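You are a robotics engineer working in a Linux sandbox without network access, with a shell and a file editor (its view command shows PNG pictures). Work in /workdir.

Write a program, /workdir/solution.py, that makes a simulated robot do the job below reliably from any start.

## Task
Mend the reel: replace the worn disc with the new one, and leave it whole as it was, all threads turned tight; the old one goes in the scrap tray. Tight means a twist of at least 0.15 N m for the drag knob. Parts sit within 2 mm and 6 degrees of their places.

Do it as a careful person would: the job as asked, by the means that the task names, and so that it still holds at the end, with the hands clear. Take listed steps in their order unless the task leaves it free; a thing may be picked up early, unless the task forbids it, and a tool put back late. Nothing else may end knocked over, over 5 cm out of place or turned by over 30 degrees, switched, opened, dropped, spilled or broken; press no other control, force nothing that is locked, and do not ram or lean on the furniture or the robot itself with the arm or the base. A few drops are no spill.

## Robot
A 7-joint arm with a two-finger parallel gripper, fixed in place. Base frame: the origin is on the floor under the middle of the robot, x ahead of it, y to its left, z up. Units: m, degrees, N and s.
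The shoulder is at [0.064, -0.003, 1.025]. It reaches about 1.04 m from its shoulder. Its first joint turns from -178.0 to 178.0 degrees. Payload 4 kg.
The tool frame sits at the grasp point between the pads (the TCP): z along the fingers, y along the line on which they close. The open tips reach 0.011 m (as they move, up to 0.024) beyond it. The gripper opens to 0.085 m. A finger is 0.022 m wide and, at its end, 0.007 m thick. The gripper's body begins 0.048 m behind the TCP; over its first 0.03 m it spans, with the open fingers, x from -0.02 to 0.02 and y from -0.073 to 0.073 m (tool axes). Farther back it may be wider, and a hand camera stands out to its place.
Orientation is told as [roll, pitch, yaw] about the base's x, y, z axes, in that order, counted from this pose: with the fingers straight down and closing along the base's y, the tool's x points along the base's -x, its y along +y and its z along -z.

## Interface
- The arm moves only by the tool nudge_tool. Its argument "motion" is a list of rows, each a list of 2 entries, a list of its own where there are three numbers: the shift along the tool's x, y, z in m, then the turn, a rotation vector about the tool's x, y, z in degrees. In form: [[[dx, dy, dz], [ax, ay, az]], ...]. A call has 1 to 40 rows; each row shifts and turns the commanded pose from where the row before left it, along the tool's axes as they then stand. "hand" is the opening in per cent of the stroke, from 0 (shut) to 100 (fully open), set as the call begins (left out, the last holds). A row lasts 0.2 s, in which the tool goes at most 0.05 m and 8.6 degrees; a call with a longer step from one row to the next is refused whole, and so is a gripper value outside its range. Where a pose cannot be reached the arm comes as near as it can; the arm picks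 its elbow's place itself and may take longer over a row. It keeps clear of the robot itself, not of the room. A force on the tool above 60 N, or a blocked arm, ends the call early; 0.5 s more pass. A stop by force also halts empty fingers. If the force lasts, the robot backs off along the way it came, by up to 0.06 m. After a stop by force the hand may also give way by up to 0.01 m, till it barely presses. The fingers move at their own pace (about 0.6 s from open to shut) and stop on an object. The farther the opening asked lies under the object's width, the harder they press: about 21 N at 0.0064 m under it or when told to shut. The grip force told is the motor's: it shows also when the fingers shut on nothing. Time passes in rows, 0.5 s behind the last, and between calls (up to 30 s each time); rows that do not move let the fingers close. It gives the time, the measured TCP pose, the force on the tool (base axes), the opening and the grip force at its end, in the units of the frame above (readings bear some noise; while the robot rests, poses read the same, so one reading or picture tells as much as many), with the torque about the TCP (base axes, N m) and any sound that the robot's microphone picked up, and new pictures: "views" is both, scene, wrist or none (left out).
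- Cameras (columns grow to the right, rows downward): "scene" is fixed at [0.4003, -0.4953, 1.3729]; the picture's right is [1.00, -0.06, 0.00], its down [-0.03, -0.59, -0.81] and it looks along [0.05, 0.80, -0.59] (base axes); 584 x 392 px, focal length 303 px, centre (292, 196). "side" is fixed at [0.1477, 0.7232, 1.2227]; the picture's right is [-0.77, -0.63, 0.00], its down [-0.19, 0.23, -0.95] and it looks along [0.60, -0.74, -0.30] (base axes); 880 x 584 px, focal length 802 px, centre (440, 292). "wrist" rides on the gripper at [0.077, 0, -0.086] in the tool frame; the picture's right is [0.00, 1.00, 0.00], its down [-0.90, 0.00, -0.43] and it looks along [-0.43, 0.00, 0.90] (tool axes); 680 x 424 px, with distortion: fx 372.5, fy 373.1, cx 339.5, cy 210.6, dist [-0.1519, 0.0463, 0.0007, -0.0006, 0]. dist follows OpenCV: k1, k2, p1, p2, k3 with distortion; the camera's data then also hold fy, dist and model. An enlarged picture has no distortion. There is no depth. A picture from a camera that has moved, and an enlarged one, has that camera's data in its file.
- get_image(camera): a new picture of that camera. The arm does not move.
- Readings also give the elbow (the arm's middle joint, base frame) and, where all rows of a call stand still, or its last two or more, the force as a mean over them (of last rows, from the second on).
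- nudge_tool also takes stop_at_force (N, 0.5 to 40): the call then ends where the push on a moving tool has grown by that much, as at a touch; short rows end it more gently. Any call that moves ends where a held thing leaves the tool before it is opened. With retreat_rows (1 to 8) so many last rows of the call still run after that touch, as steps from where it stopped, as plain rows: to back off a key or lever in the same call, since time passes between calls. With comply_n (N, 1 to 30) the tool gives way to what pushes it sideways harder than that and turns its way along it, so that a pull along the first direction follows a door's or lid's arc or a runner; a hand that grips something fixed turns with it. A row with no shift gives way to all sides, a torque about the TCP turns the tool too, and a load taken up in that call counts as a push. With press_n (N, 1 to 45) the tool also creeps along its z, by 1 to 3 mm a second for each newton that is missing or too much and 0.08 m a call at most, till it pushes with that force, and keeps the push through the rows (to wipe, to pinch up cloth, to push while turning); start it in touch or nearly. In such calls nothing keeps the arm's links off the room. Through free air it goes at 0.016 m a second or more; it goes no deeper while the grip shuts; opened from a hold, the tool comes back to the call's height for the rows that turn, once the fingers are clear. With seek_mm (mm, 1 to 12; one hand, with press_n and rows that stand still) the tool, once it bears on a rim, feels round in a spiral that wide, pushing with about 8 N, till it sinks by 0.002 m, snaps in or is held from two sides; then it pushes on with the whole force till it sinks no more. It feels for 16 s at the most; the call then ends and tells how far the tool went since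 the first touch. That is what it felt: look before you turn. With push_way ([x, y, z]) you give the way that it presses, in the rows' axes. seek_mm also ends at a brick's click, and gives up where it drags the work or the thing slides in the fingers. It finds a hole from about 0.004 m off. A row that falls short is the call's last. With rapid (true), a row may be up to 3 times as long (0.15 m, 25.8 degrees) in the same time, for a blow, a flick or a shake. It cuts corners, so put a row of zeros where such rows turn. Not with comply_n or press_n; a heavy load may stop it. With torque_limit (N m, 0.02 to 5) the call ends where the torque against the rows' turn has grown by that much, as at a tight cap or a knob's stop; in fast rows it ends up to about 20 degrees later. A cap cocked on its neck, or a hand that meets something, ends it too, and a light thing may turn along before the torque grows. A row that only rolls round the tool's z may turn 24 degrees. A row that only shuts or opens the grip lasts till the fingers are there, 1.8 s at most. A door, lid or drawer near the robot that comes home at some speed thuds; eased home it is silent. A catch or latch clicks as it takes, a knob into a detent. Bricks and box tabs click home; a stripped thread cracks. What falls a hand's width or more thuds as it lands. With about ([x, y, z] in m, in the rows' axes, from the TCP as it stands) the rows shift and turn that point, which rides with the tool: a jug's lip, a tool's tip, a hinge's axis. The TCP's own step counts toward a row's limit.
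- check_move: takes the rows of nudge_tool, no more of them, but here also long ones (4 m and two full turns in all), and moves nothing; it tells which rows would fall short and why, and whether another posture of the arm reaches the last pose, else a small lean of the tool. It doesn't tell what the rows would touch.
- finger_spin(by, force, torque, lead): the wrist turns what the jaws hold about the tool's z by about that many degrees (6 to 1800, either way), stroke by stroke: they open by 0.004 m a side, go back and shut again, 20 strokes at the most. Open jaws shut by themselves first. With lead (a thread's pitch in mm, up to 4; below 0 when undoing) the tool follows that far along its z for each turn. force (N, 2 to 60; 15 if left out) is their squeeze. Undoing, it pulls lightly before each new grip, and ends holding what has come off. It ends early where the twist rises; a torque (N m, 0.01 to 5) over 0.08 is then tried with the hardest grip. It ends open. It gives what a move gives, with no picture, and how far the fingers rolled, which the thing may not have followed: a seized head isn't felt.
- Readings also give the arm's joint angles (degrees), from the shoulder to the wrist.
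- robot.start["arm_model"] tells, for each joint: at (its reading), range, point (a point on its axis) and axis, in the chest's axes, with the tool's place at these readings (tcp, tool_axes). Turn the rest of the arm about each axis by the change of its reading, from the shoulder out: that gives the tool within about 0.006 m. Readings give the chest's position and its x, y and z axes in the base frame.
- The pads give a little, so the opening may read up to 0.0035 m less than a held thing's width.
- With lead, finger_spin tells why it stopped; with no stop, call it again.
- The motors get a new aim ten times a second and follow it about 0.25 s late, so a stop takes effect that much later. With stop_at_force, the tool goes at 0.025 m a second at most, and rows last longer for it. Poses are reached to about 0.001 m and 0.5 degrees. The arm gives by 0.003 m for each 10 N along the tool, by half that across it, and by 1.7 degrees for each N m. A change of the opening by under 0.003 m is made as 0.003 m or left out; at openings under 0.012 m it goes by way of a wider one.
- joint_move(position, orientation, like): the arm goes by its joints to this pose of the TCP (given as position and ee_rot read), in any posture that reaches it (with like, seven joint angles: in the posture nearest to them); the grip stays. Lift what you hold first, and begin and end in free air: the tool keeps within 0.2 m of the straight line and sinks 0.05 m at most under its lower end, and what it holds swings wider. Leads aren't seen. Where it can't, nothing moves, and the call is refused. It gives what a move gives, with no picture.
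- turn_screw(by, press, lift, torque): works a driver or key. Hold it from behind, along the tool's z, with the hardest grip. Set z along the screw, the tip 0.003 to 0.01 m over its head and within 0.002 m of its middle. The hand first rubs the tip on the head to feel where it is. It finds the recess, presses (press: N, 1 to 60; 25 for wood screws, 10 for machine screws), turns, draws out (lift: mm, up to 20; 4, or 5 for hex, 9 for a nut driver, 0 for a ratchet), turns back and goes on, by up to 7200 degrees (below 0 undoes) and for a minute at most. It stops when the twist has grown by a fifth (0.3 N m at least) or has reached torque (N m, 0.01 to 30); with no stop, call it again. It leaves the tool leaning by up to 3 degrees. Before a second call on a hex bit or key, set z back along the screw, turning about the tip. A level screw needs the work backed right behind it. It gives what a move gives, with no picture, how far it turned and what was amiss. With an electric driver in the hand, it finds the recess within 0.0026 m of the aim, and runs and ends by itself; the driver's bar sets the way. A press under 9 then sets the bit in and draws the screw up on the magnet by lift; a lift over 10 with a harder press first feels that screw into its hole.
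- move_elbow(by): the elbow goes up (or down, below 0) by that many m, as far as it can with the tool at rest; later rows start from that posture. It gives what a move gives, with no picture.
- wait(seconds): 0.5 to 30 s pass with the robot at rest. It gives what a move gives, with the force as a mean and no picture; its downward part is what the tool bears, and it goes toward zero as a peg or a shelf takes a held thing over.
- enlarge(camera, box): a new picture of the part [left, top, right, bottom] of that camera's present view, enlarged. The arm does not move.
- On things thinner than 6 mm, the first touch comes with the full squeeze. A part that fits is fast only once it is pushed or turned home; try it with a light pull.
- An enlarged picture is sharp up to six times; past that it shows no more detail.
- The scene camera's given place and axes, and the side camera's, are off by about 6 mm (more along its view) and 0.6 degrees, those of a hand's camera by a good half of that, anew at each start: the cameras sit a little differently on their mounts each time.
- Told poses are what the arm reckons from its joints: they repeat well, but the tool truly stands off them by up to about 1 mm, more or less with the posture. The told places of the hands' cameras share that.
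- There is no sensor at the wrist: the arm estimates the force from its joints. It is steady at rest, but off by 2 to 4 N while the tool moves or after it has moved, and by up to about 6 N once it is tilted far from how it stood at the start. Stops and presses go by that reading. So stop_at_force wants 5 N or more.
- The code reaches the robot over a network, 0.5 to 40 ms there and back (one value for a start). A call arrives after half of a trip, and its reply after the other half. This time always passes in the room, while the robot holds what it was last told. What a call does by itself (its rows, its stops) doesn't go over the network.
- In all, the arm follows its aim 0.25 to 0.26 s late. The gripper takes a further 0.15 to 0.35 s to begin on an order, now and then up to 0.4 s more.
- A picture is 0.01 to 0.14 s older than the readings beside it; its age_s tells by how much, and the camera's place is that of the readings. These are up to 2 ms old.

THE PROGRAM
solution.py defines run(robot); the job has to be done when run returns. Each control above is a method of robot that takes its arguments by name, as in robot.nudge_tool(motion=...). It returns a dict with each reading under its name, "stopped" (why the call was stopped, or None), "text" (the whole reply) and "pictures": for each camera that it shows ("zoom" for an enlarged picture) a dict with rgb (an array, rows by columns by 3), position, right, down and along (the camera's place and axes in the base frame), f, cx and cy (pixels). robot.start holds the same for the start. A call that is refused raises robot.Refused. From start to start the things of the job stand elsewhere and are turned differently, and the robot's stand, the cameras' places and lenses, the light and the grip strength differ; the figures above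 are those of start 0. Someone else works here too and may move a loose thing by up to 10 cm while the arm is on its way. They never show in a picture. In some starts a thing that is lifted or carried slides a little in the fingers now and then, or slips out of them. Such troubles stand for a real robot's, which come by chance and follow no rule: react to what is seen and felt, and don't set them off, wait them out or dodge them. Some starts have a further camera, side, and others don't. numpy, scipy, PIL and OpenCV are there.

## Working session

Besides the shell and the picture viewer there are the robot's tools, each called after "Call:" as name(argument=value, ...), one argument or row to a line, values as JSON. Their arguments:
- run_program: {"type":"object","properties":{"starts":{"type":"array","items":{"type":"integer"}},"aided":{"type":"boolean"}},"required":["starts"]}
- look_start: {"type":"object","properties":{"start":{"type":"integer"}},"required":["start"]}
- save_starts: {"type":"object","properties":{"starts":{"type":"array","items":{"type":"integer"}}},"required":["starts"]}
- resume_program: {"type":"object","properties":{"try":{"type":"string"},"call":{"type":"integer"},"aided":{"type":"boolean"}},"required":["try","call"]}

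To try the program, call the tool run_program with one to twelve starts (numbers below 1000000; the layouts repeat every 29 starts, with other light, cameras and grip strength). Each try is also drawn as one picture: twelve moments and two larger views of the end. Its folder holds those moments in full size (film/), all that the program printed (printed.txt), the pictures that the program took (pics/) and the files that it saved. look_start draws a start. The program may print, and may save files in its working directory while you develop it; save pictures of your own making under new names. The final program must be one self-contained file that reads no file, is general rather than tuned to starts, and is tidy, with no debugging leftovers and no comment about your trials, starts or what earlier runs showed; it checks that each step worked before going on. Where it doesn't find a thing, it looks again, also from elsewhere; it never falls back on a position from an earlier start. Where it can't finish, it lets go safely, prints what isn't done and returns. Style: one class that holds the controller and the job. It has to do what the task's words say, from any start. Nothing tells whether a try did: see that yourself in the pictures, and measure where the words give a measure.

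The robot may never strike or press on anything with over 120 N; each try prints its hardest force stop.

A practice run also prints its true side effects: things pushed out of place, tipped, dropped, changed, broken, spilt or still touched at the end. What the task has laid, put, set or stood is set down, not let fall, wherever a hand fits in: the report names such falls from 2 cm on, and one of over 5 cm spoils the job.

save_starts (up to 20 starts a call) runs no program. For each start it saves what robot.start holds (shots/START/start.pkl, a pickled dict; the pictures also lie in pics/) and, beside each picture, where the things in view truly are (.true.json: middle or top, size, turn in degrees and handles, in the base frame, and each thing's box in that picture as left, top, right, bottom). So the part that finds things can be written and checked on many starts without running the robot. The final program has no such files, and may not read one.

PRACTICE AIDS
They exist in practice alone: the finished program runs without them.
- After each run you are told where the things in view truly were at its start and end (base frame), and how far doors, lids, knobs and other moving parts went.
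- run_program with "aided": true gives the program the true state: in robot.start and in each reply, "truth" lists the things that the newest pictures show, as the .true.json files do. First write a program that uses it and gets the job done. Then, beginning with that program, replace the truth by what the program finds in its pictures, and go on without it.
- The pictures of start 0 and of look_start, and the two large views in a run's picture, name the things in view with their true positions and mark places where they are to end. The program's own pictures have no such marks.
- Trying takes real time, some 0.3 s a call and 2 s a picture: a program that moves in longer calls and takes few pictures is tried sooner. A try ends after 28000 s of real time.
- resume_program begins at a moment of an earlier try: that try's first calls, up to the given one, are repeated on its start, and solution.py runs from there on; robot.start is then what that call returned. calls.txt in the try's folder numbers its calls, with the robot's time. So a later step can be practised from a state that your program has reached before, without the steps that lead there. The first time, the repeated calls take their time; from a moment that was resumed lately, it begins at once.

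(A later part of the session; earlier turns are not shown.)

```bash
cd /workdir; mkdir -p tools view; cat > tools/mont.py <<'E'
import sys, cv2, numpy as np
def mont(ims, cols, w=None):
    if w: ims=[cv2.resize(i,(w,int(i.shape[0]*w/i.shape[1])),interpolation=cv2.INTER_AREA if w<i.shape[1] else cv2.INTER_CUBIC) for i in ims]
    H=max(i.shape[0] for i in ims); W=max(i.shape[1] for i in ims)
    rows=(len(ims)+cols-1)//cols
    out=np.zeros((rows*H,cols*W,3),np.uint8)
    for k,i in enumerate(ims):
        out[k//cols*H:k//cols*H+i.shape[0],k%cols*W:k%cols*W+i.shape[1]]=i
    return out
if __name__=='__main__':
    out,cols,w=sys.argv[1],int(sys.argv[2]),int(sys.argv[3])
    ims=[]
    for f in sys.argv[4:]:
        i=cv2.imread(f); cv2.putText(i,f[-32:],(4,16),0,0.5,(0,255,255),1); ims.append(i)
    cv2.imwrite(out,mont(ims,cols,w))
E
python3 tools/mont.py view/scene.png 4 480 $(for i in $(seq 1 16); do echo shots/$i/pics/000_scene.png; done); python3 tools/mont.py view/side.png 3 600 $(for i in $(seq 1 9); do echo shots/$i/pics/000_side.png; done)
```

```text
(no output)
```

View /workdir/view/scene.png

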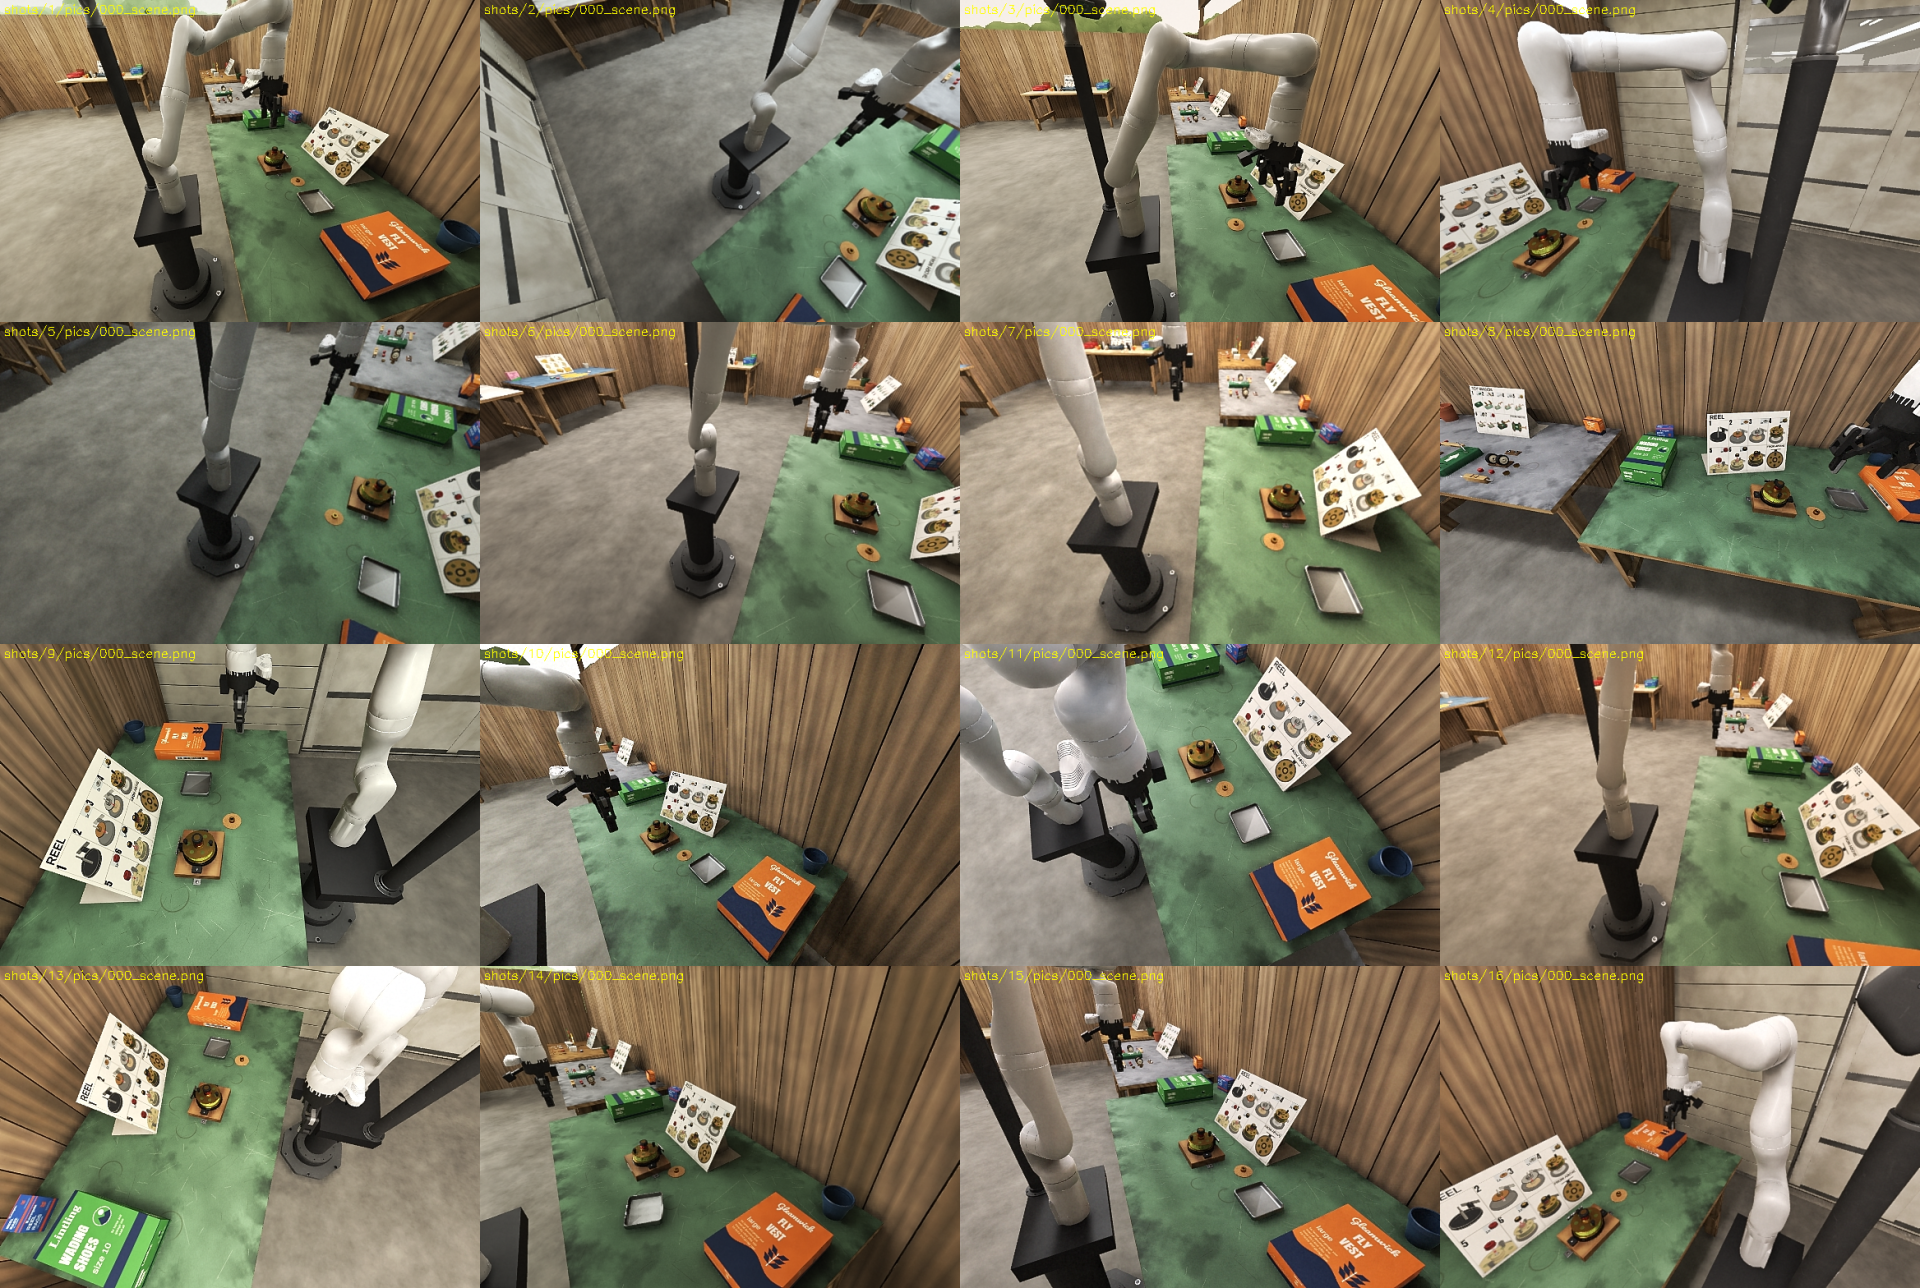

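View /workdir/view/side.png

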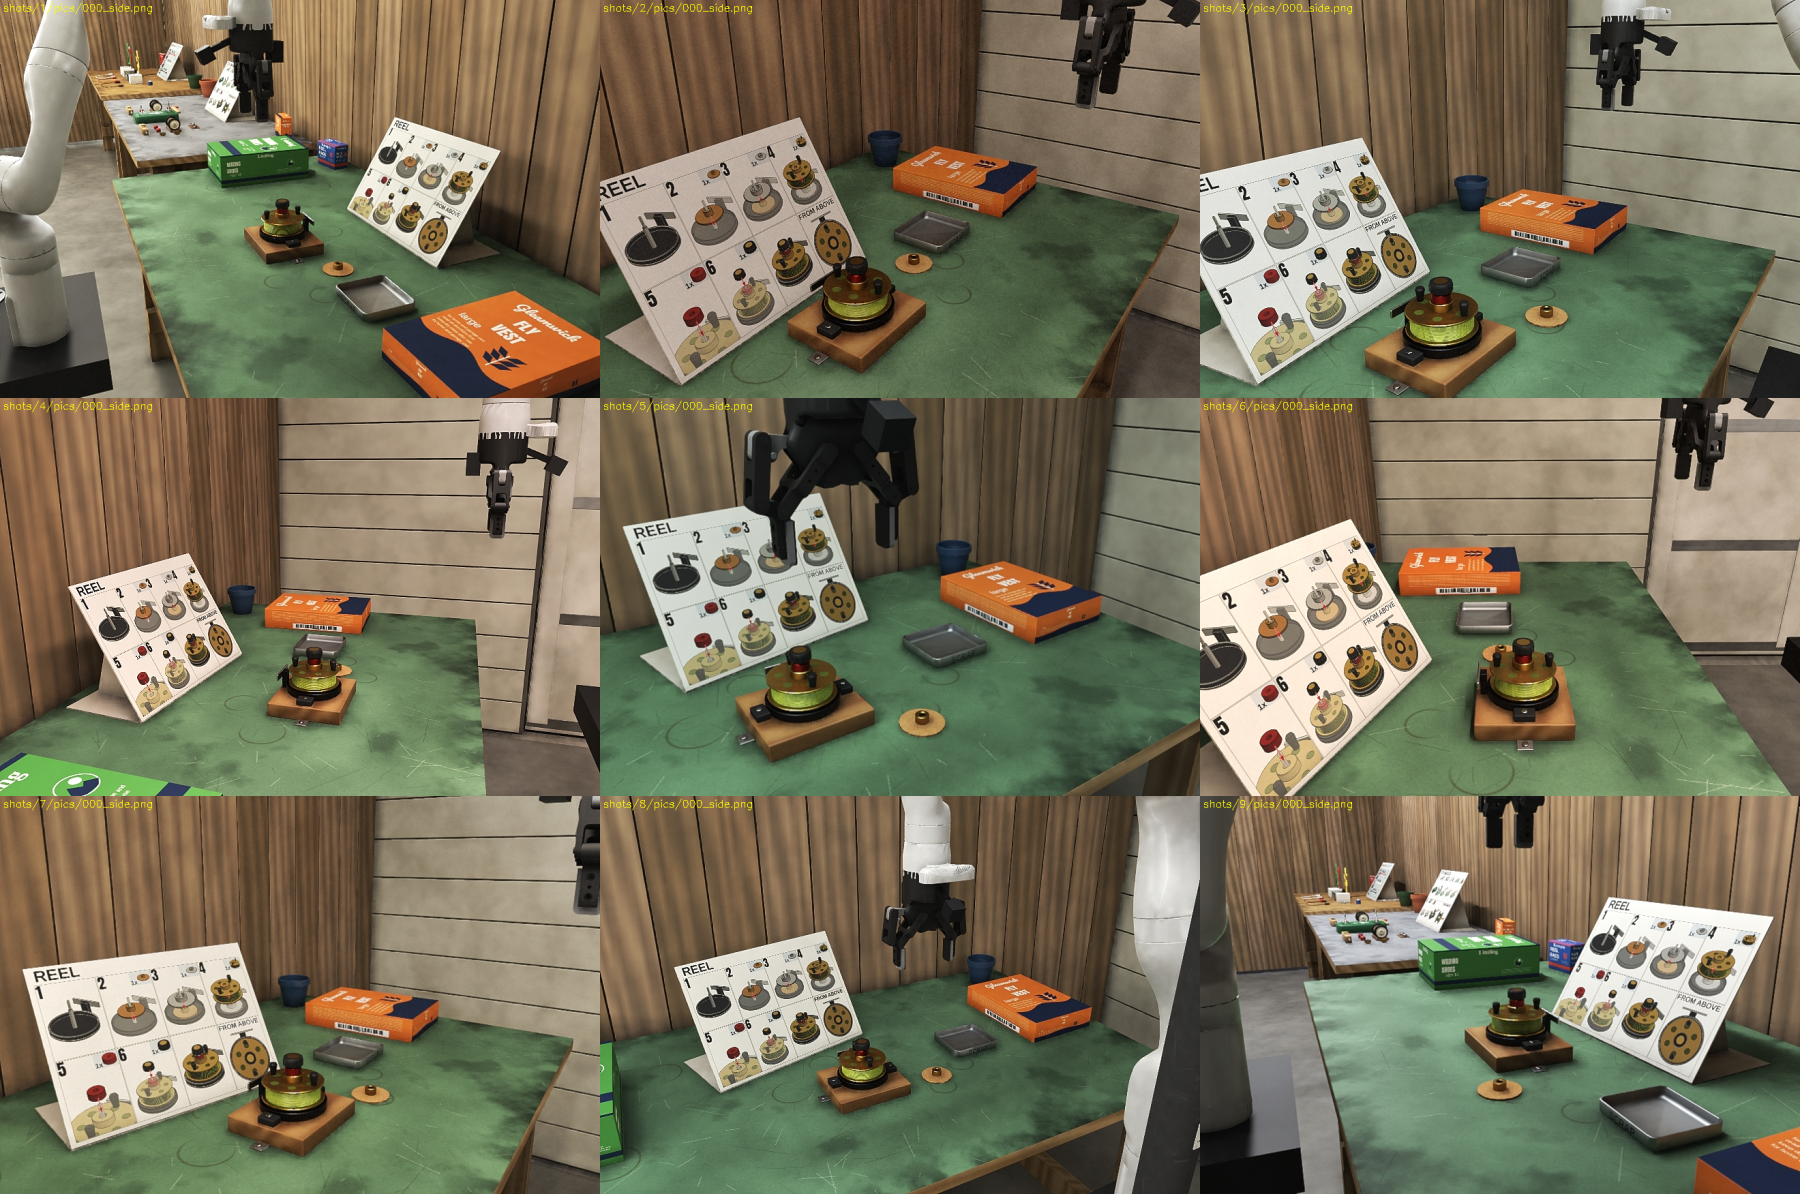

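```bash
cd /workdir; cat > tools/base.py <<'E'
import numpy as np, cv2, pickle
from scipy.spatial.transform import Rotation as Rot
DOWN=np.diag([-1.,1.,-1.])
def ori(yaw=0,pitch=0,roll=0):
    return Rot.from_euler('xyz',[roll,pitch,yaw],degrees=True).as_matrix()@DOWN
class B:
    def __init__(s,robot):
        s.r=robot; s.take(robot.start); s.cp=s.p.copy(); s.cR=s.R.copy(); s.n=0; s.truth={}
        s.tr(robot.start)
    def tr(s,o):
        t=o.get('truth')
        if t:
            if isinstance(t,dict): t=t.get('things',t)
            for x in t: s.truth[x['name']]=x
    def take(s,o):
        s.o=o
        if 'position' in o:
            s.p=np.array(o['position']); e=o['ee_rot']; s.R=ori(e[2],e[1],e[0])
        return o
    def show(s,tag,o=None):
        o=o or s.o
        print(tag,'t',o.get('time'),'p',o.get('position'),o.get('ee_rot'),'F',o.get('wrist_force'),'T',o.get('ft_torque'),'open',o.get('opening'),'g',o.get('grip_force'),'stop',o.get('stopped'))
    def rows(s,p,R,step=0.03,ang=8,n=None,p0=None,R0=None):
        p0=s.cp if p0 is None else p0; R0=s.cR if R0 is None else R0
        d=np.array(p)-p0; rv=Rot.from_matrix(R0.T@R).as_rotvec()
        n=n or max(1,int(np.ceil(max(np.linalg.norm(d)/step,np.degrees(np.linalg.norm(rv))/ang))))
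        out=[]
        for i in range(n):
            Ri=R0@Rot.from_rotvec(rv*i/n).as_matrix()
            out.append([(Ri.T@d/n).tolist(),np.degrees(rv/n).tolist()])
        return out
    def go(s,p,R=None,step=0.03,ang=8,**k):
        R=s.cR if R is None else R
        rows=s.rows(p,R,step,ang)
        for i in range(0,len(rows),40):
            o=s.take(s.r.nudge_tool(motion=rows[i:i+40],**k))
        s.cp=np.array(p,float); s.cR=R
        if o['stopped']: s.cp=s.p.copy(); s.cR=s.R.copy()
        s.tr(o)
        return o
    def hand(s,h,n=4,**k):
        return s.take(s.r.nudge_tool(motion=[[[0,0,0],[0,0,0]]]*n,hand=h,**k))
    def pic(s,name,cam='wrist',box=None):
        o=s.r.enlarge(camera=cam,box=box) if box else s.r.get_image(camera=cam)
        s.tr(o)
        p=list(o['pictures'].values())[0]
        p=dict(p); p['tcp']=s.p.copy(); p['R']=s.R.copy(); p['truth']=dict(s.truth); p['opening']=s.o.get('opening')
        cv2.imwrite(name+'.png',p['rgb'][:,:,::-1]); pickle.dump(p,open(name+'.pkl','wb'))
        return p
E
cat tools/base.py > solution.py; cat >> solution.py <<'E'
def run(robot):
    b=B(robot)
    print(robot.start.get('truth'))
    c=np.array(b.truth['drag knob']['centre']); d=np.array(b.truth['new disc']['centre'])
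    b.go([c[0]-0.05,c[1],1.02],ori(0,-25)); b.show('a'); print(b.o['text'])
    b.pic('leaf'); b.pic('leafz',box=[100,120,580,420])
    b.go([c[0],c[1],0.95],ori(0)); b.show('a'); b.pic('top95')
    b.go([c[0],c[1],0.885],ori(0)); b.show('a'); b.pic('top885'); b.pic('top885z',box=[220,90,460,330])
    b.go([c[0]-0.05,c[1],0.89],ori(0,-35)); b.show('a'); b.pic('obl')
    b.go([c[0],c[1],0.92],ori(0,0))
    b.go([c[0],c[1],0.89],ori(90,0)); b.show('a'); b.pic('y90')
    b.go([c[0],c[1],0.92],ori(0,0))
    b.go([c[0],c[1],0.89],ori(-90,0)); b.show('a'); b.pic('ym90')
    b.go([d[0],d[1],0.9],ori(0,0))
    b.go([d[0],d[1],0.79],ori(0,0)); b.show('a'); b.pic('disc'); b.pic('discz',box=[220,90,460,330])
    b.go([d[0],d[1],0.9],ori(0,0))
    print(b.o['text'])
E
```

```text
(no output)
```

Call:
run_program(
  starts=[1],
  aided=true,
)

```text
start 1: the program ran to its end; ended at 22 s after 21 calls; force stops 0; side effects: none; picture: runs/003_start1/film.png
truly, at the start (base frame, m): new disc middle [0.678, 0.027, 0.739], turned -80.0 degrees; ratchet plate middle [0.61, 0.2, 0.778], turned -90.0 degrees; line spool middle [0.61, 0.2, 0.804], turned -90.0 degrees; drag collar middle [0.61, 0.2, 0.828], turned -90.0 degrees; drag knob middle [0.61, 0.2, 0.843], turned -90.0 degrees; scrap tray top [0.68, -0.13, 0.734], turned -90.0 degrees
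truly, at the end (base frame, m): new disc middle [0.678, 0.027, 0.739], turned -80.0 degrees; ratchet plate middle [0.61, 0.2, 0.778], turned -90.0 degrees; line spool middle [0.61, 0.2, 0.804], turned -90.0 degrees; drag collar middle [0.61, 0.2, 0.828], turned -90.0 degrees; drag knob middle [0.61, 0.2, 0.843], turned -90.0 degrees; scrap tray top [0.68, -0.13, 0.734], turned -90.0 degrees; leaflet middle [0.979, 0.153, 0.863], turned -89.0 degrees; scrap tray middle [0.68, -0.13, 0.741], turned -90.0 degrees
me': 'new disc', 'centre': [0.678, 0.027, 0.739], 'size': [0.072, 0.068, 0.018], 'yaw': -80.0, 'tilt': 0, 'foot_top_z': [0.73, 0.747]}, {'name': 'ratchet plate', 'centre': [0.61, 0.2, 0.778], 'size': [0.08, 0.076, 0.016], 'yaw': -90.0, 'tilt': 0, 'foot_top_z': [0.77, 0.786]}, {'name': 'line spool', 'centre': [0.61, 0.2, 0.804], 'size': [0.106, 0.101, 0.053], 'yaw': -90.0, 'tilt': 0, 'foot_top_z': [0.778, 0.831]}, {'name': 'drag collar', 'centre': [0.61, 0.2, 0.828], 'size': [0.028, 0.027, 0.012], 'yaw': -90.0, 'tilt': 0, 'foot_top_z': [0.822, 0.834]}, {'name': 'drag knob', 'centre': [0.61, 0.2, 0.843], 'size': [0.034, 0.034, 0.018], 'yaw': -90.0, 'tilt': 0, 'foot_top_z': [0.834, 0.852]}, {'name': 'scrap tray', 'top': [0.68, -0.13, 0.734], 'size': [0.12, 0.11], 'yaw': -90.0}]
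a t 2.7 p [0.5602, 0.2005, 1.0195] [-0.2, -24.9, 0.0] F [-1.1, -0.9, 0.4] T [0.19, -0.03, -0.03] open 0.0851 g 0.1 stop None
time: 2.7
position: [0.5602, 0.2005, 1.0195]
ee_rot: [-0.2, -24.9, 0.0]
wrist_force: [-1.1, -0.9, 0.4]
ft_torque: [0.19, -0.03, -0.03]
opening: 0.0851
grip_force: 0.1
joint angles: [78.1, 52.2, 101.5, 96.6, -61.2, 72.2, -154.7]
elbow: [0.1421, 0.3261, 1.2781]
joints allow a turn about the tool's z of: [20.0, -360.0]
chest position: [-0.0001, -0.0001, 1.025]
chest axes: [[1.0, 0.0001, 0.0], [-0.0001, 1.0, 0.0], [0.0, 0.0, 1.0]]
a t 4.2 p [0.6098, 0.2009, 0.95] [0.0, 0.1, -0.2] F [-1.4, -0.7, 0.8] T [0.11, -0.16, -0.07] open 0.0851 g 0.1 stop None
a t 5.4 p [0.6098, 0.201, 0.8849] [0.1, 0.0, -0.1] F [-0.3, -1.3, 1.4] T [0.19, 0.16, -0.11] open 0.0851 g 0.0 stop None
a t 7.0 p [0.5596, 0.2006, 0.8901] [0.1, -35.3, 0.1] F [-1.5, -1.4, -0.1] T [0.45, -0.22, 0.03] open 0.0851 g 0.1 stop None
a t 11.6 p [0.61, 0.2006, 0.8901] [0.0, 0.0, 90.3] F [-0.5, -0.5, 0.6] T [0.15, -0.04, -0.11] open 0.0851 g 0.0 stop None
a t 16.1 p [0.6095, 0.201, 0.9137] [0.0, -0.1, -16.8] F [-0.7, -0.1, 1.6] T [0.13, -0.18, -0.25] open 0.0851 g 0.1 stop None
a t 20.4 p [0.7362, 0.2108, 0.8102] [-0.2, -0.2, 45.0] F [-0.9, 0.3, 0.8] T [0.13, -0.09, -0.12] open 0.0851 g 0.1 stop None
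time: 21.9
position: [0.7347, 0.2114, 0.9201]
ee_rot: [-0.2, -0.1, 45.0]
wrist_force: [-0.7, -0.5, 0.8]
ft_torque: [0.3, 0.04, -0.12]
opening: 0.0851
grip_force: 0.1
joint angles: [20.9, 72.6, 86.7, 5.9, -84.7, 106.7, -149.7]
elbow: [0.441, 0.134, 1.1439]
joints allow a turn about the tool's z of: [20.0, -320.0]
chest position: [-0.0001, -0.0001, 1.025]
chest axes: [[1.0, 0.0, 0.0], [0.0, 1.0, 0.0], [0.0, 0.0, 1.0]]
```

```bash
cd /workdir; ls runs/003_start1 runs/003_start1/*/; cat runs/003_start1/calls.txt | cut -c1-200; python3 - <<'E'
import pickle
for i in range(0,40):
    s=pickle.load(open(f'shots/{i}/start.pkl','rb')); print(i,s['position'],s['joint angles'],s['chest position'], s['arm_model']['point'][1])
E
```

```text
runs/003_start1:
calls.txt
disc.pkl
disc.png
discz.pkl
discz.png
film
film.png
leaf.pkl
leaf.png
leafz.pkl
leafz.png
obl.pkl
obl.png
pics
printed.txt
solution.py
top885.pkl
top885.png
top885z.pkl
top885z.png
top95.pkl
top95.png
y90.pkl
y90.png
ym90.pkl
ym90.png

runs/003_start1/film/:
00_0s.png
01_0s.png
02_5s.png
03_5s.png
04_5s.png
05_12s.png
06_12s.png
07_19s.png
08_19s.png
09_19s.png
10_22s.png
11_22s.png

runs/003_start1/pics/:
000_scene.json
000_scene.png
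000_side.json
000_side.png
000_wrist.json
000_wrist.png
002_wrist.json
002_wrist.png
003_zoom.json
003_zoom.png
005_wrist.json
005_wrist.png
008_wrist.json
008_wrist.png
009_zoom.json
009_zoom.png
011_wrist.json
011_wrist.png
015_wrist.json
015_wrist.png
018_wrist.json
018_wrist.png
022_wrist.json
022_wrist.png
023_zoom.json
023_zoom.png
1 2.7 s nudge_tool
2 2.7 s get_image
3 2.8 s enlarge
4 4.2 s nudge_tool
5 4.3 s get_image
6 5.4 s nudge_tool
7 5.5 s get_image
8 5.5 s enlarge
9 7.0 s nudge_tool
10 7.1 s get_image
11 8.6 s nudge_tool
12 11.6 s nudge_tool
13 11.6 s get_image
14 14.5 s nudge_tool
15 16.1 s nudge_tool
16 16.1 s get_image
17 18.8 s nudge_tool
18 20.4 s nudge_tool
19 20.4 s get_image
20 20.4 s enlarge
21 21.9 s nudge_tool
0 [0.3366, 0.3131, 1.1034] [49.9, 14.3, 2.0, 79.3, -0.5, 86.5, 132.0] [-0.0001, -0.0001, 1.0248] [0.0641, -0.0035, 0.0]
1 [0.4567, -0.0525, 1.1275] [45.8, 33.0, 96.8, 79.9, -33.6, 102.1, -135.7] [-0.0001, -0.0001, 1.025] [0.0639, -0.0037, 0.0]
2 [0.3757, 0.0094, 1.1248] [-110.7, -27.4, -72.4, 90.4, -26.5, 97.7, -143.5] [-0.0002, -0.0002, 1.0248] [0.055, 0.0019, 0.0]
3 [0.4762, -0.2621, 1.0731] [-12.5, 26.7, 33.9, 70.1, -14.5, 87.3, -135.9] [0.0, -0.0001, 1.0248] [0.0588, -0.0052, 0.0]
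4 [0.3798, 0.1866, 1.1237] [2.4, 10.0, -33.9, 83.0, 5.5, 88.7, 143.9] [-0.0001, -0.0001, 1.0248] [0.0602, -0.0054, 0.0]
5 [0.3698, 0.2729, 1.0987] [33.7, 14.2, -10.1, 80.6, 2.5, 85.5, 136.3] [-0.0, 0.0002, 1.0249] [0.063, -0.0045, 0.0]
6 [0.4592, 0.0319, 1.0923] [-39.1, 22.8, -64.9, 82.9, 20.6, 87.1, 155.0] [0.0, -0.0, 1.0248] [0.0566, -0.0042, 0.0]
7 [0.2841, 0.247, 1.1391] [46.8, 2.6, -0.9, 86.7, 0.1, 90.6, 132.3] [-0.0001, 0.0001, 1.0246] [0.0639, -0.0037, 0.0]
8 [0.42, 0.186, 1.1193] [10.8, 13.8, -21.9, 78.2, 5.1, 88.9, 147.7] [-0.0001, 0.0, 1.0248] [0.061, -0.0053, 0.0]
9 [0.4361, -0.1449, 1.114] [3.1, 12.8, 32.0, 81.0, -6.8, 88.1, -151.4] [-0.0001, -0.0, 1.0248] [0.0603, -0.0054, 0.0]
10 [0.446, -0.1125, 1.0892] [12.2, 13.4, 37.3, 85.5, -8.1, 83.8, -154.8] [-0.0, -0.0, 1.0247] [0.0611, -0.0053, 0.0]
11 [0.3671, -0.2772, 1.1404] [-26.8, 13.7, 21.1, 74.0, -4.9, 93.1, -132.8] [0.0001, 0.0001, 1.0247] [0.0576, -0.0048, 0.0]
12 [0.4086, 0.2103, 1.1181] [18.1, 13.7, -17.1, 78.2, 4.0, 88.7, 145.2] [-0.0001, -0.0001, 1.0248] [0.0617, -0.0051, 0.0]
13 [0.2984, 0.3493, 1.0491] [54.4, 16.2, -1.5, 86.8, 0.5, 77.1, 124.0] [-0.0001, -0.0, 1.025] [0.0644, -0.0031, 0.0]
14 [0.3491, 0.3519, 1.0529] [51.4, 20.3, 1.3, 80.1, -0.4, 79.6, 129.9] [0.0, 0.0, 1.0248] [0.0642, -0.0034, 0.0]
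15 [0.2873, 0.2421, 1.1283] [45.6, 2.5, -1.0, 88.9, 0.0, 88.7, 133.4] [0.0001, 0.0, 1.0247] [0.0638, -0.0038, 0.0]
16 [0.4464, -0.1098, 1.0961] [12.3, 13.3, 36.9, 84.3, -7.9, 85.1, -155.4] [-0.0001, -0.0, 1.0246] [0.0611, -0.0053, 0.0]
17 [0.4264, -0.1713, 1.086] [4.3, 14.1, 38.9, 85.6, -8.8, 83.5, -145.2] [0.0001, 0.0, 1.0249] [0.0604, -0.0054, 0.0]
18 [0.2817, -0.2497, 1.1273] [-47.0, 2.6, 1.8, 89.0, -0.1, 88.4, -131.2] [0.0, 0.0001, 1.0246] [0.0561, -0.0037, 0.0]
19 [0.4469, -0.1072, 1.1091] [12.2, 13.0, 36.5, 82.2, -7.7, 87.4, -156.0] [0.0, -0.0001, 1.0247] [0.0611, -0.0053, 0.0]
20 [0.3502, -0.2653, 1.0387] [-35.8, 12.4, 8.6, 93.9, -1.9, 73.9, -135.4] [-0.0002, 0.0002, 1.0247] [0.0569, -0.0044, 0.0]
21 [0.3529, 0.2943, 1.0472] [39.8, 15.4, -6.8, 88.4, 1.8, 76.3, 133.3] [-0.0, 0.0001, 1.0248] [0.0634, -0.0041, 0.0]
22 [0.4659, -0.0566, 1.0995] [14.3, 13.8, 29.8, 82.2, -6.8, 85.8, -164.7] [0.0001, -0.0, 1.0249] [0.0613, -0.0052, 0.0]
23 [0.3186, 0.2742, 1.0674] [46.5, 9.4, 0.1, 92.2, -0.1, 78.4, 133.6] [-0.0, 0.0002, 1.0249] [0.0639, -0.0037, 0.0]
24 [0.4596, -0.0079, 1.0786] [53.6, 34.2, 94.8, 88.3, -34.2, 94.1, -140.7] [0.0001, 0.0, 1.0248] [0.0643, -0.0032, 0.0]
25 [0.3902, 0.2487, 1.096] [20.4, 15.2, -22.4, 80.7, 5.9, 85.2, 137.4] [0.0001, -0.0001, 1.0248] [0.0619, -0.005, 0.0]
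26 [0.4779, -0.1393, 1.0906] [3.3, 18.6, 31.8, 78.1, -9.6, 86.0, -152.2] [0.0002, 0.0001, 1.0248] [0.0603, -0.0054, 0.0]
27 [0.4423, -0.0634, 1.0715] [115.2, -41.2, 79.6, 91.4, 40.7, 95.7, 145.9] [0.0, -0.0, 1.0247] [0.0649, 0.0023, 0.0]
28 [0.3745, 0.293, 1.0438] [37.8, 17.5, -6.9, 86.1, 2.1, 76.6, 135.1] [-0.0, 0.0001, 1.0248] [0.0633, -0.0042, 0.0]
29 [0.3945, 0.2364, 1.1243] [27.3, 13.5, -10.5, 76.8, 2.4, 89.8, 142.4] [0.0003, 0.0001, 1.0248] [0.0625, -0.0048, 0.0]
30 [0.4549, -0.0668, 1.1256] [43.9, 31.4, 94.4, 80.2, -32.0, 100.6, -135.2] [-0.0001, -0.0001, 1.025] [0.0637, -0.0039, 0.0]
31 [0.4238, -0.1775, 1.0629] [3.3, 14.7, 38.6, 89.1, -9.3, 79.5, -143.8] [-0.0, -0.0, 1.0248] [0.0603, -0.0054, 0.0]
32 [0.4819, 0.1614, 1.0435] [-9.0, 27.0, -47.5, 80.9, 19.9, 80.8, 141.5] [0.0, -0.0001, 1.0248] [0.0592, -0.0053, 0.0]
33 [0.4583, -0.0351, 1.1006] [49.3, 31.7, 93.3, 84.7, -32.0, 96.2, -139.4] [-0.0001, -0.0, 1.0249] [0.0641, -0.0035, 0.0]
34 [0.4142, 0.1992, 1.108] [11.7, 14.2, -23.4, 80.0, 5.5, 86.9, 145.1] [-0.0002, 0.0002, 1.0247] [0.0611, -0.0053, 0.0]
35 [0.4533, -0.0751, 1.0487] [43.7, 33.1, 90.2, 92.7, -33.3, 87.8, -132.1] [-0.0, -0.0002, 1.0248] [0.0637, -0.0039, 0.0]
36 [0.4291, -0.1656, 1.06] [5.5, 14.8, 39.1, 89.6, -9.4, 79.0, -145.6] [-0.0001, 0.0001, 1.0249] [0.0605, -0.0054, 0.0]
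37 [0.3724, 0.0546, 1.1351] [-58.5, 24.8, -100.5, 88.3, 24.5, 95.9, 139.6] [0.0, 0.0001, 1.0248] [0.0554, -0.0028, 0.0]
38 [0.426, -0.3371, 1.0644] [-29.6, 26.5, 22.3, 69.9, -9.7, 85.3, -129.3] [0.0001, -0.0002, 1.0248] [0.0573, -0.0047, 0.0]
39 [0.3319, -0.2864, 1.0711] [-46.5, 11.6, 0.2, 88.7, -0.1, 79.5, -133.1] [-0.0001, 0.0, 1.0247] [0.0561, -0.0037, 0.0]
```

View /workdir/runs/003_start1/film.png

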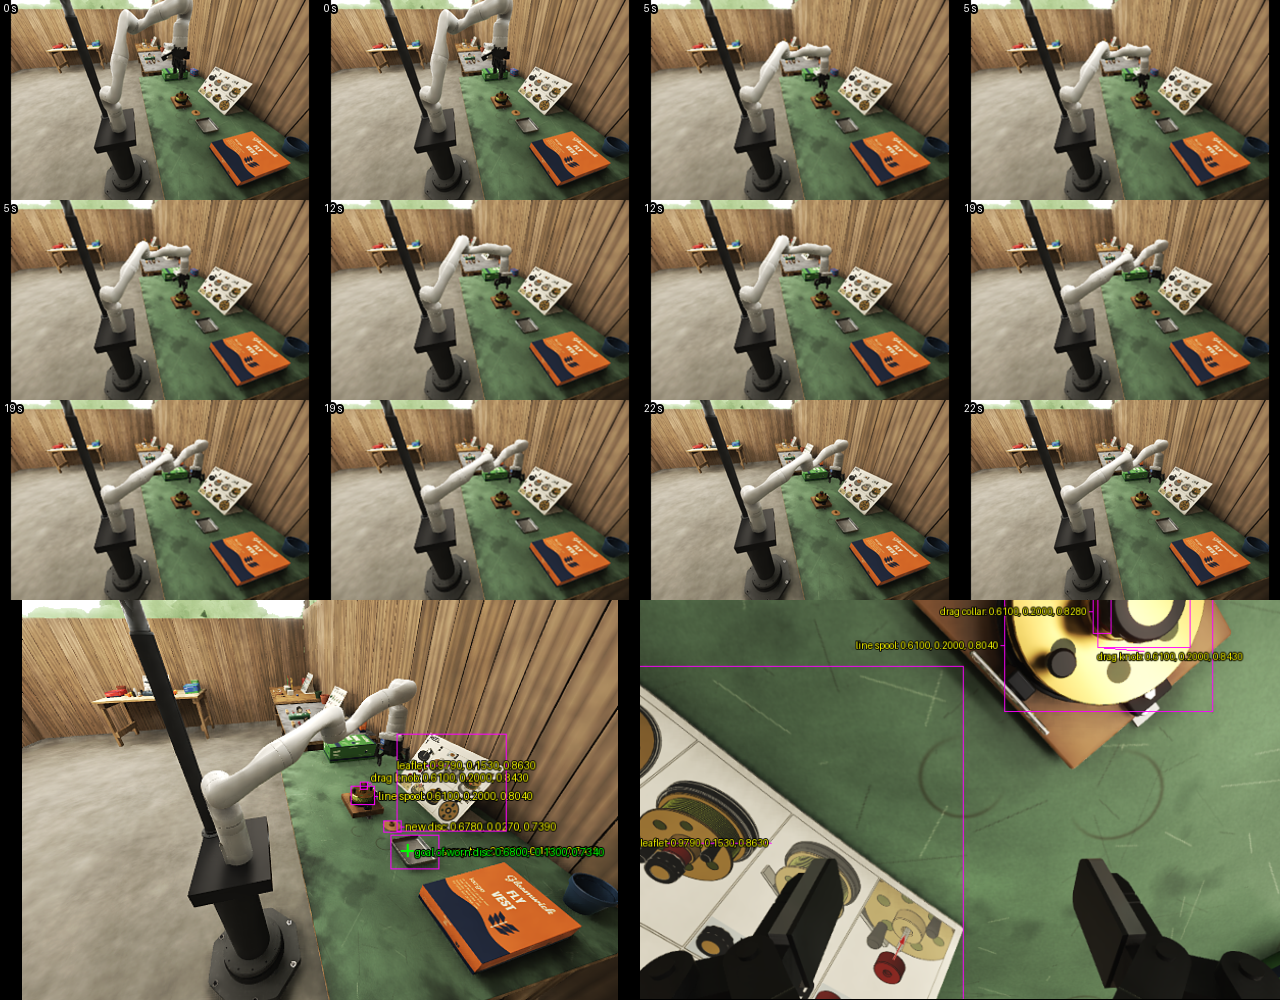

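```bash
cd /workdir/runs/003_start1; python3 ../../tools/mont.py ../../view/a.png 2 900 leaf.png top95.png top885.png obl.png y90.png top885z.png; python3 -c "
import cv2
for n in ['leafz','top885z']: print(cv2.imread(n+'.png').shape)"; cat pics/009_zoom.json
```

```text
(423, 680, 3)
(423, 680, 3)
{"position": [0.5329, 0.2011, 0.9704], "right": [0.002, 1.0, 0.0011], "down": [0.9026, -0.0023, 0.4305], "along": [0.4305, 0.0001, -0.9026], "f": 637.3, "cx": 338.8, "cy": 213.0, "age_s": 0.033}
```

View /workdir/view/a.png

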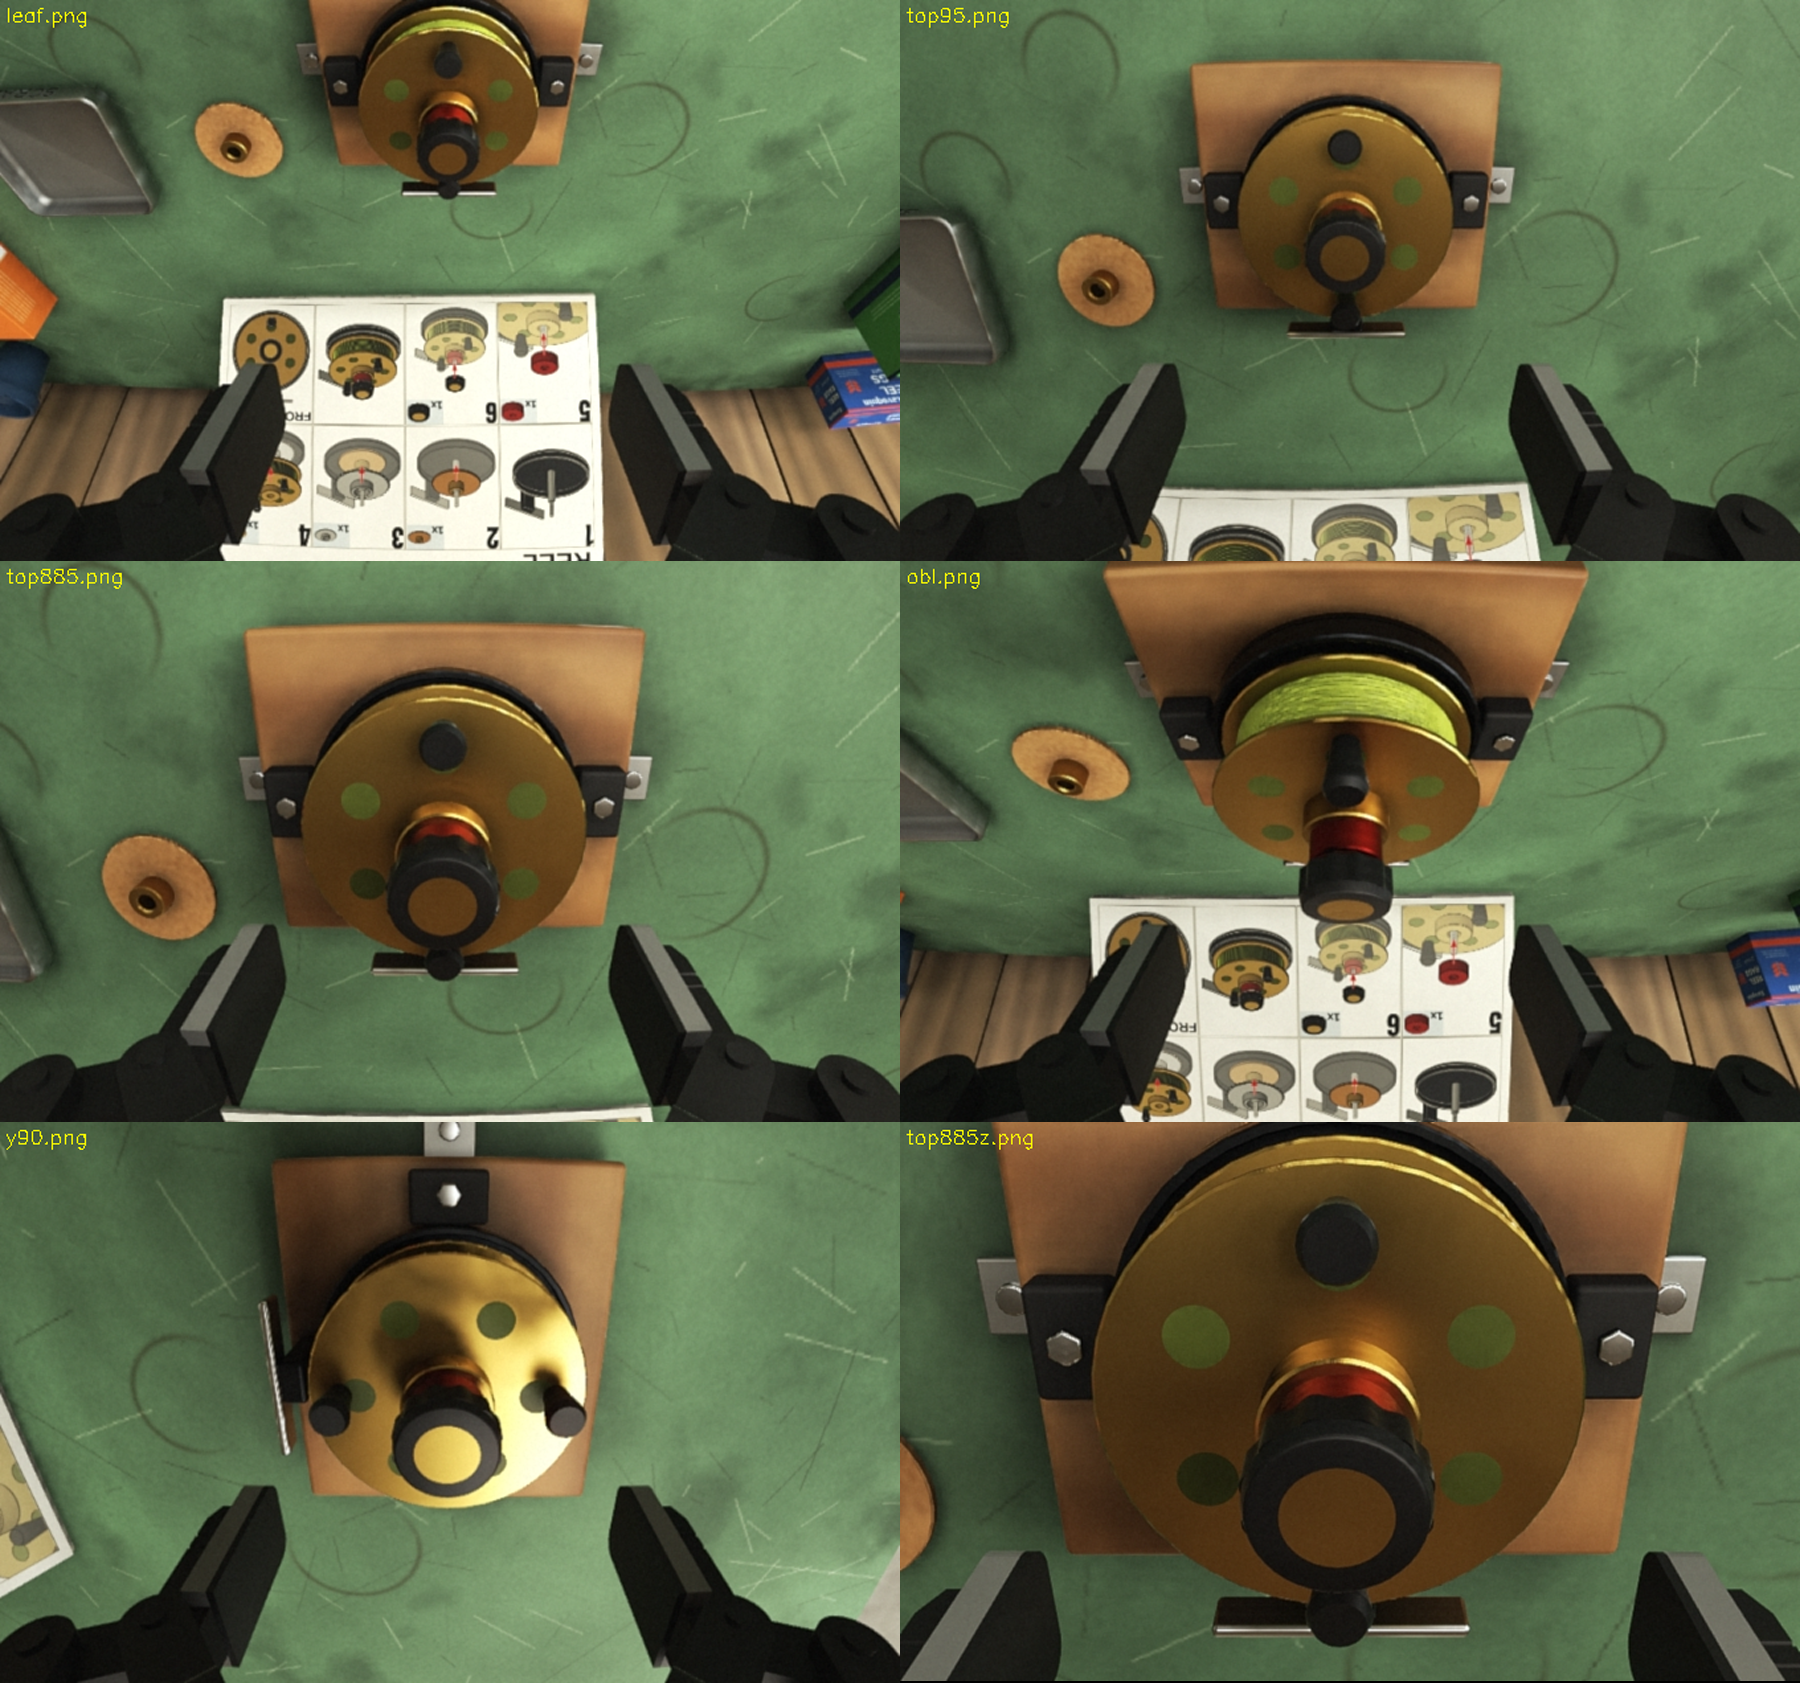

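```bash
cd /workdir; python3 - <<'E'
s=open('tools/base.py').read()
s=s.replace("""        if o['stopped']: s.cp=s.p.copy(); s.cR=s.R.copy()
""","""        if o['stopped'] or np.linalg.norm(s.cp-s.p)>0.006 or Rot.from_matrix(s.cR.T@s.R).magnitude()>0.05:
            print('   resync',o['stopped'],s.cp,s.p); s.cp=s.p.copy(); s.cR=s.R.copy()
""")
s+='''    def jm(s,p,yaw,pitch=0,like=None):
        az=np.degrees(np.arctan2(p[1],p[0]-0.06))
        like=like or [az,40,0,70,0,70,(180-az+yaw+180)%360-180]
        o=s.take(s.r.joint_move(position=list(map(float,p)),orientation=[0,pitch,yaw],like=like))
        s.cp=np.array(p,float); s.cR=ori(yaw,pitch); print(o['text']); return o
'''
open('tools/base.py','w').write(s)
E
cat tools/base.py > solution.py; cat >> solution.py <<'E'
def run(robot):
    b=B(robot)
    c=np.array(b.truth['drag knob']['centre']); d=np.array(b.truth['new disc']['centre'])
    b.go([c[0]+0.17,c[1]-0.05,1.05],ori(0,-25)); b.show('a'); print(b.o['text'])
    b.pic('leaf'); b.pic('leafz1',box=[170,130,340,300]); b.pic('leafz2',box=[340,130,510,300])
    b.go([0.5,c[1],1.1],ori(0,0));
    b.pic('side1',cam='side',box=[600,190,720,300]); b.pic('side2',cam='side',box=[530,160,650,280])
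    b.jm([0.55,0.1,1.05],180)
    b.pic('over')
    b.go([c[0],c[1],0.9]); b.show('a'); print(b.o['text']); b.pic('top90')
    b.go([d[0],d[1],0.9])
    b.go([d[0],d[1],0.78]); b.show('a'); b.pic('disc'); b.pic('discz',box=[260,190,420,350])
    b.go([d[0],d[1],0.9])
    print(b.o['text'])
E
```

```text
(no output)
```

Call:
run_program(
  starts=[1],
  aided=true,
)

```text
start 1: the program ran to its end; ended at 21 s after 16 calls; force stops 0; side effects: none; picture: runs/004_start1/film.png
truly, at the start (base frame, m): new disc middle [0.678, 0.027, 0.739], turned -80.0 degrees; ratchet plate middle [0.61, 0.2, 0.778], turned -90.0 degrees; line spool middle [0.61, 0.2, 0.804], turned -90.0 degrees; drag collar middle [0.61, 0.2, 0.828], turned -90.0 degrees; drag knob middle [0.61, 0.2, 0.843], turned -90.0 degrees; scrap tray top [0.68, -0.13, 0.734], turned -90.0 degrees
truly, at the end (base frame, m): new disc middle [0.678, 0.027, 0.739], turned -80.0 degrees; ratchet plate middle [0.61, 0.2, 0.778], turned -90.0 degrees; line spool middle [0.61, 0.2, 0.804], turned -90.0 degrees; drag collar middle [0.61, 0.2, 0.828], turned -90.0 degrees; drag knob middle [0.61, 0.2, 0.843], turned -90.0 degrees; scrap tray top [0.68, -0.13, 0.734], turned -90.0 degrees; scrap tray middle [0.68, -0.13, 0.741], turned -90.0 degrees; leaflet middle [0.979, 0.153, 0.863], turned -89.0 degrees
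a t 3.1 p [0.7799, 0.1499, 1.0495] [-0.2, -24.8, 0.3] F [-1.3, -1.4, 0.4] T [0.12, -0.16, 0.03] open 0.0851 g 0.1 stop None
time: 3.1
position: [0.7799, 0.1499, 1.0495]
ee_rot: [-0.2, -24.8, 0.3]
wrist_force: [-1.3, -1.4, 0.4]
ft_torque: [0.12, -0.16, 0.03]
opening: 0.0851
grip_force: 0.1
joint angles: [37.0, 57.4, 81.7, 46.3, -65.0, 82.1, -168.8]
elbow: [0.3521, 0.2071, 1.2461]
joints allow a turn about the tool's z of: [0.0, -360.0]
chest position: [-0.0001, -0.0001, 1.025]
chest axes: [[1.0, 0.0, 0.0], [0.0, 1.0, 0.0], [0.0, 0.0, 1.0]]
time: 14.3
position: [0.5503, 0.1004, 1.0502]
ee_rot: [-0.3, -0.1, 180.0]
wrist_force: [-1.3, -0.4, 0.2]
ft_torque: [0.02, -0.15, -0.02]
opening: 0.0851
grip_force: 0.0
joint angles: [4.3, 27.4, -11.9, 70.5, 5.2, 82.7, -15.5]
elbow: [0.2521, 0.0091, 1.399]
chest position: [-0.0001, -0.0001, 1.025]
chest axes: [[1.0, 0.0, 0.0], [0.0, 1.0, 0.0], [0.0, 0.0, 1.0]]
a t 16.2 p [0.6107, 0.2008, 0.9009] [0.0, 0.1, 180.0] F [0.1, -0.9, 0.6] T [0.2, 0.05, 0.05] open 0.0851 g 0.2 stop None
time: 16.2
position: [0.6107, 0.2008, 0.9009]
ee_rot: [0.0, 0.1, 180.0]
wrist_force: [0.1, -0.9, 0.6]
ft_torque: [0.2, 0.05, 0.05]
opening: 0.0851
grip_force: 0.2
joint angles: [15.0, 44.8, -10.0, 67.1, 7.6, 68.6, -24.9]
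elbow: [0.3471, 0.0711, 1.3238]
joints allow a turn about the tool's z of: [180.0, -230.0]
chest position: [-0.0001, -0.0001, 1.025]
chest axes: [[1.0, 0.0, 0.0], [0.0, 1.0, 0.0], [0.0, 0.0, 1.0]]
a t 19.6 p [0.6785, 0.0268, 0.7803] [-0.1, 0.0, 180.0] F [-0.6, 0.0, 1.0] T [0.0, 0.0, -0.04] open 0.0851 g 0.0 stop None
time: 21.0
position: [0.6782, 0.0269, 0.9014]
ee_rot: [-0.1, 0.2, 180.0]
wrist_force: [-0.5, -1.0, 0.2]
ft_torque: [0.3, 0.05, -0.11]
opening: 0.0851
grip_force: 0.1
joint angles: [-2.0, 49.5, -10.0, 57.6, 7.8, 73.3, -6.8]
elbow: [0.3791, -0.016, 1.299]
joints allow a turn about the tool's z of: [190.0, -200.0]
chest position: [-0.0001, -0.0001, 1.025]
chest axes: [[1.0, 0.0, 0.0], [0.0, 1.0, 0.0], [0.0, 0.0, 1.0]]
```

```bash
cd /workdir/runs/004_start1; python3 ../../tools/mont.py ../../view/a.png 2 860 leafz1.png leafz2.png side1.png over.png top90.png discz.png
```

```text
(no output)
```

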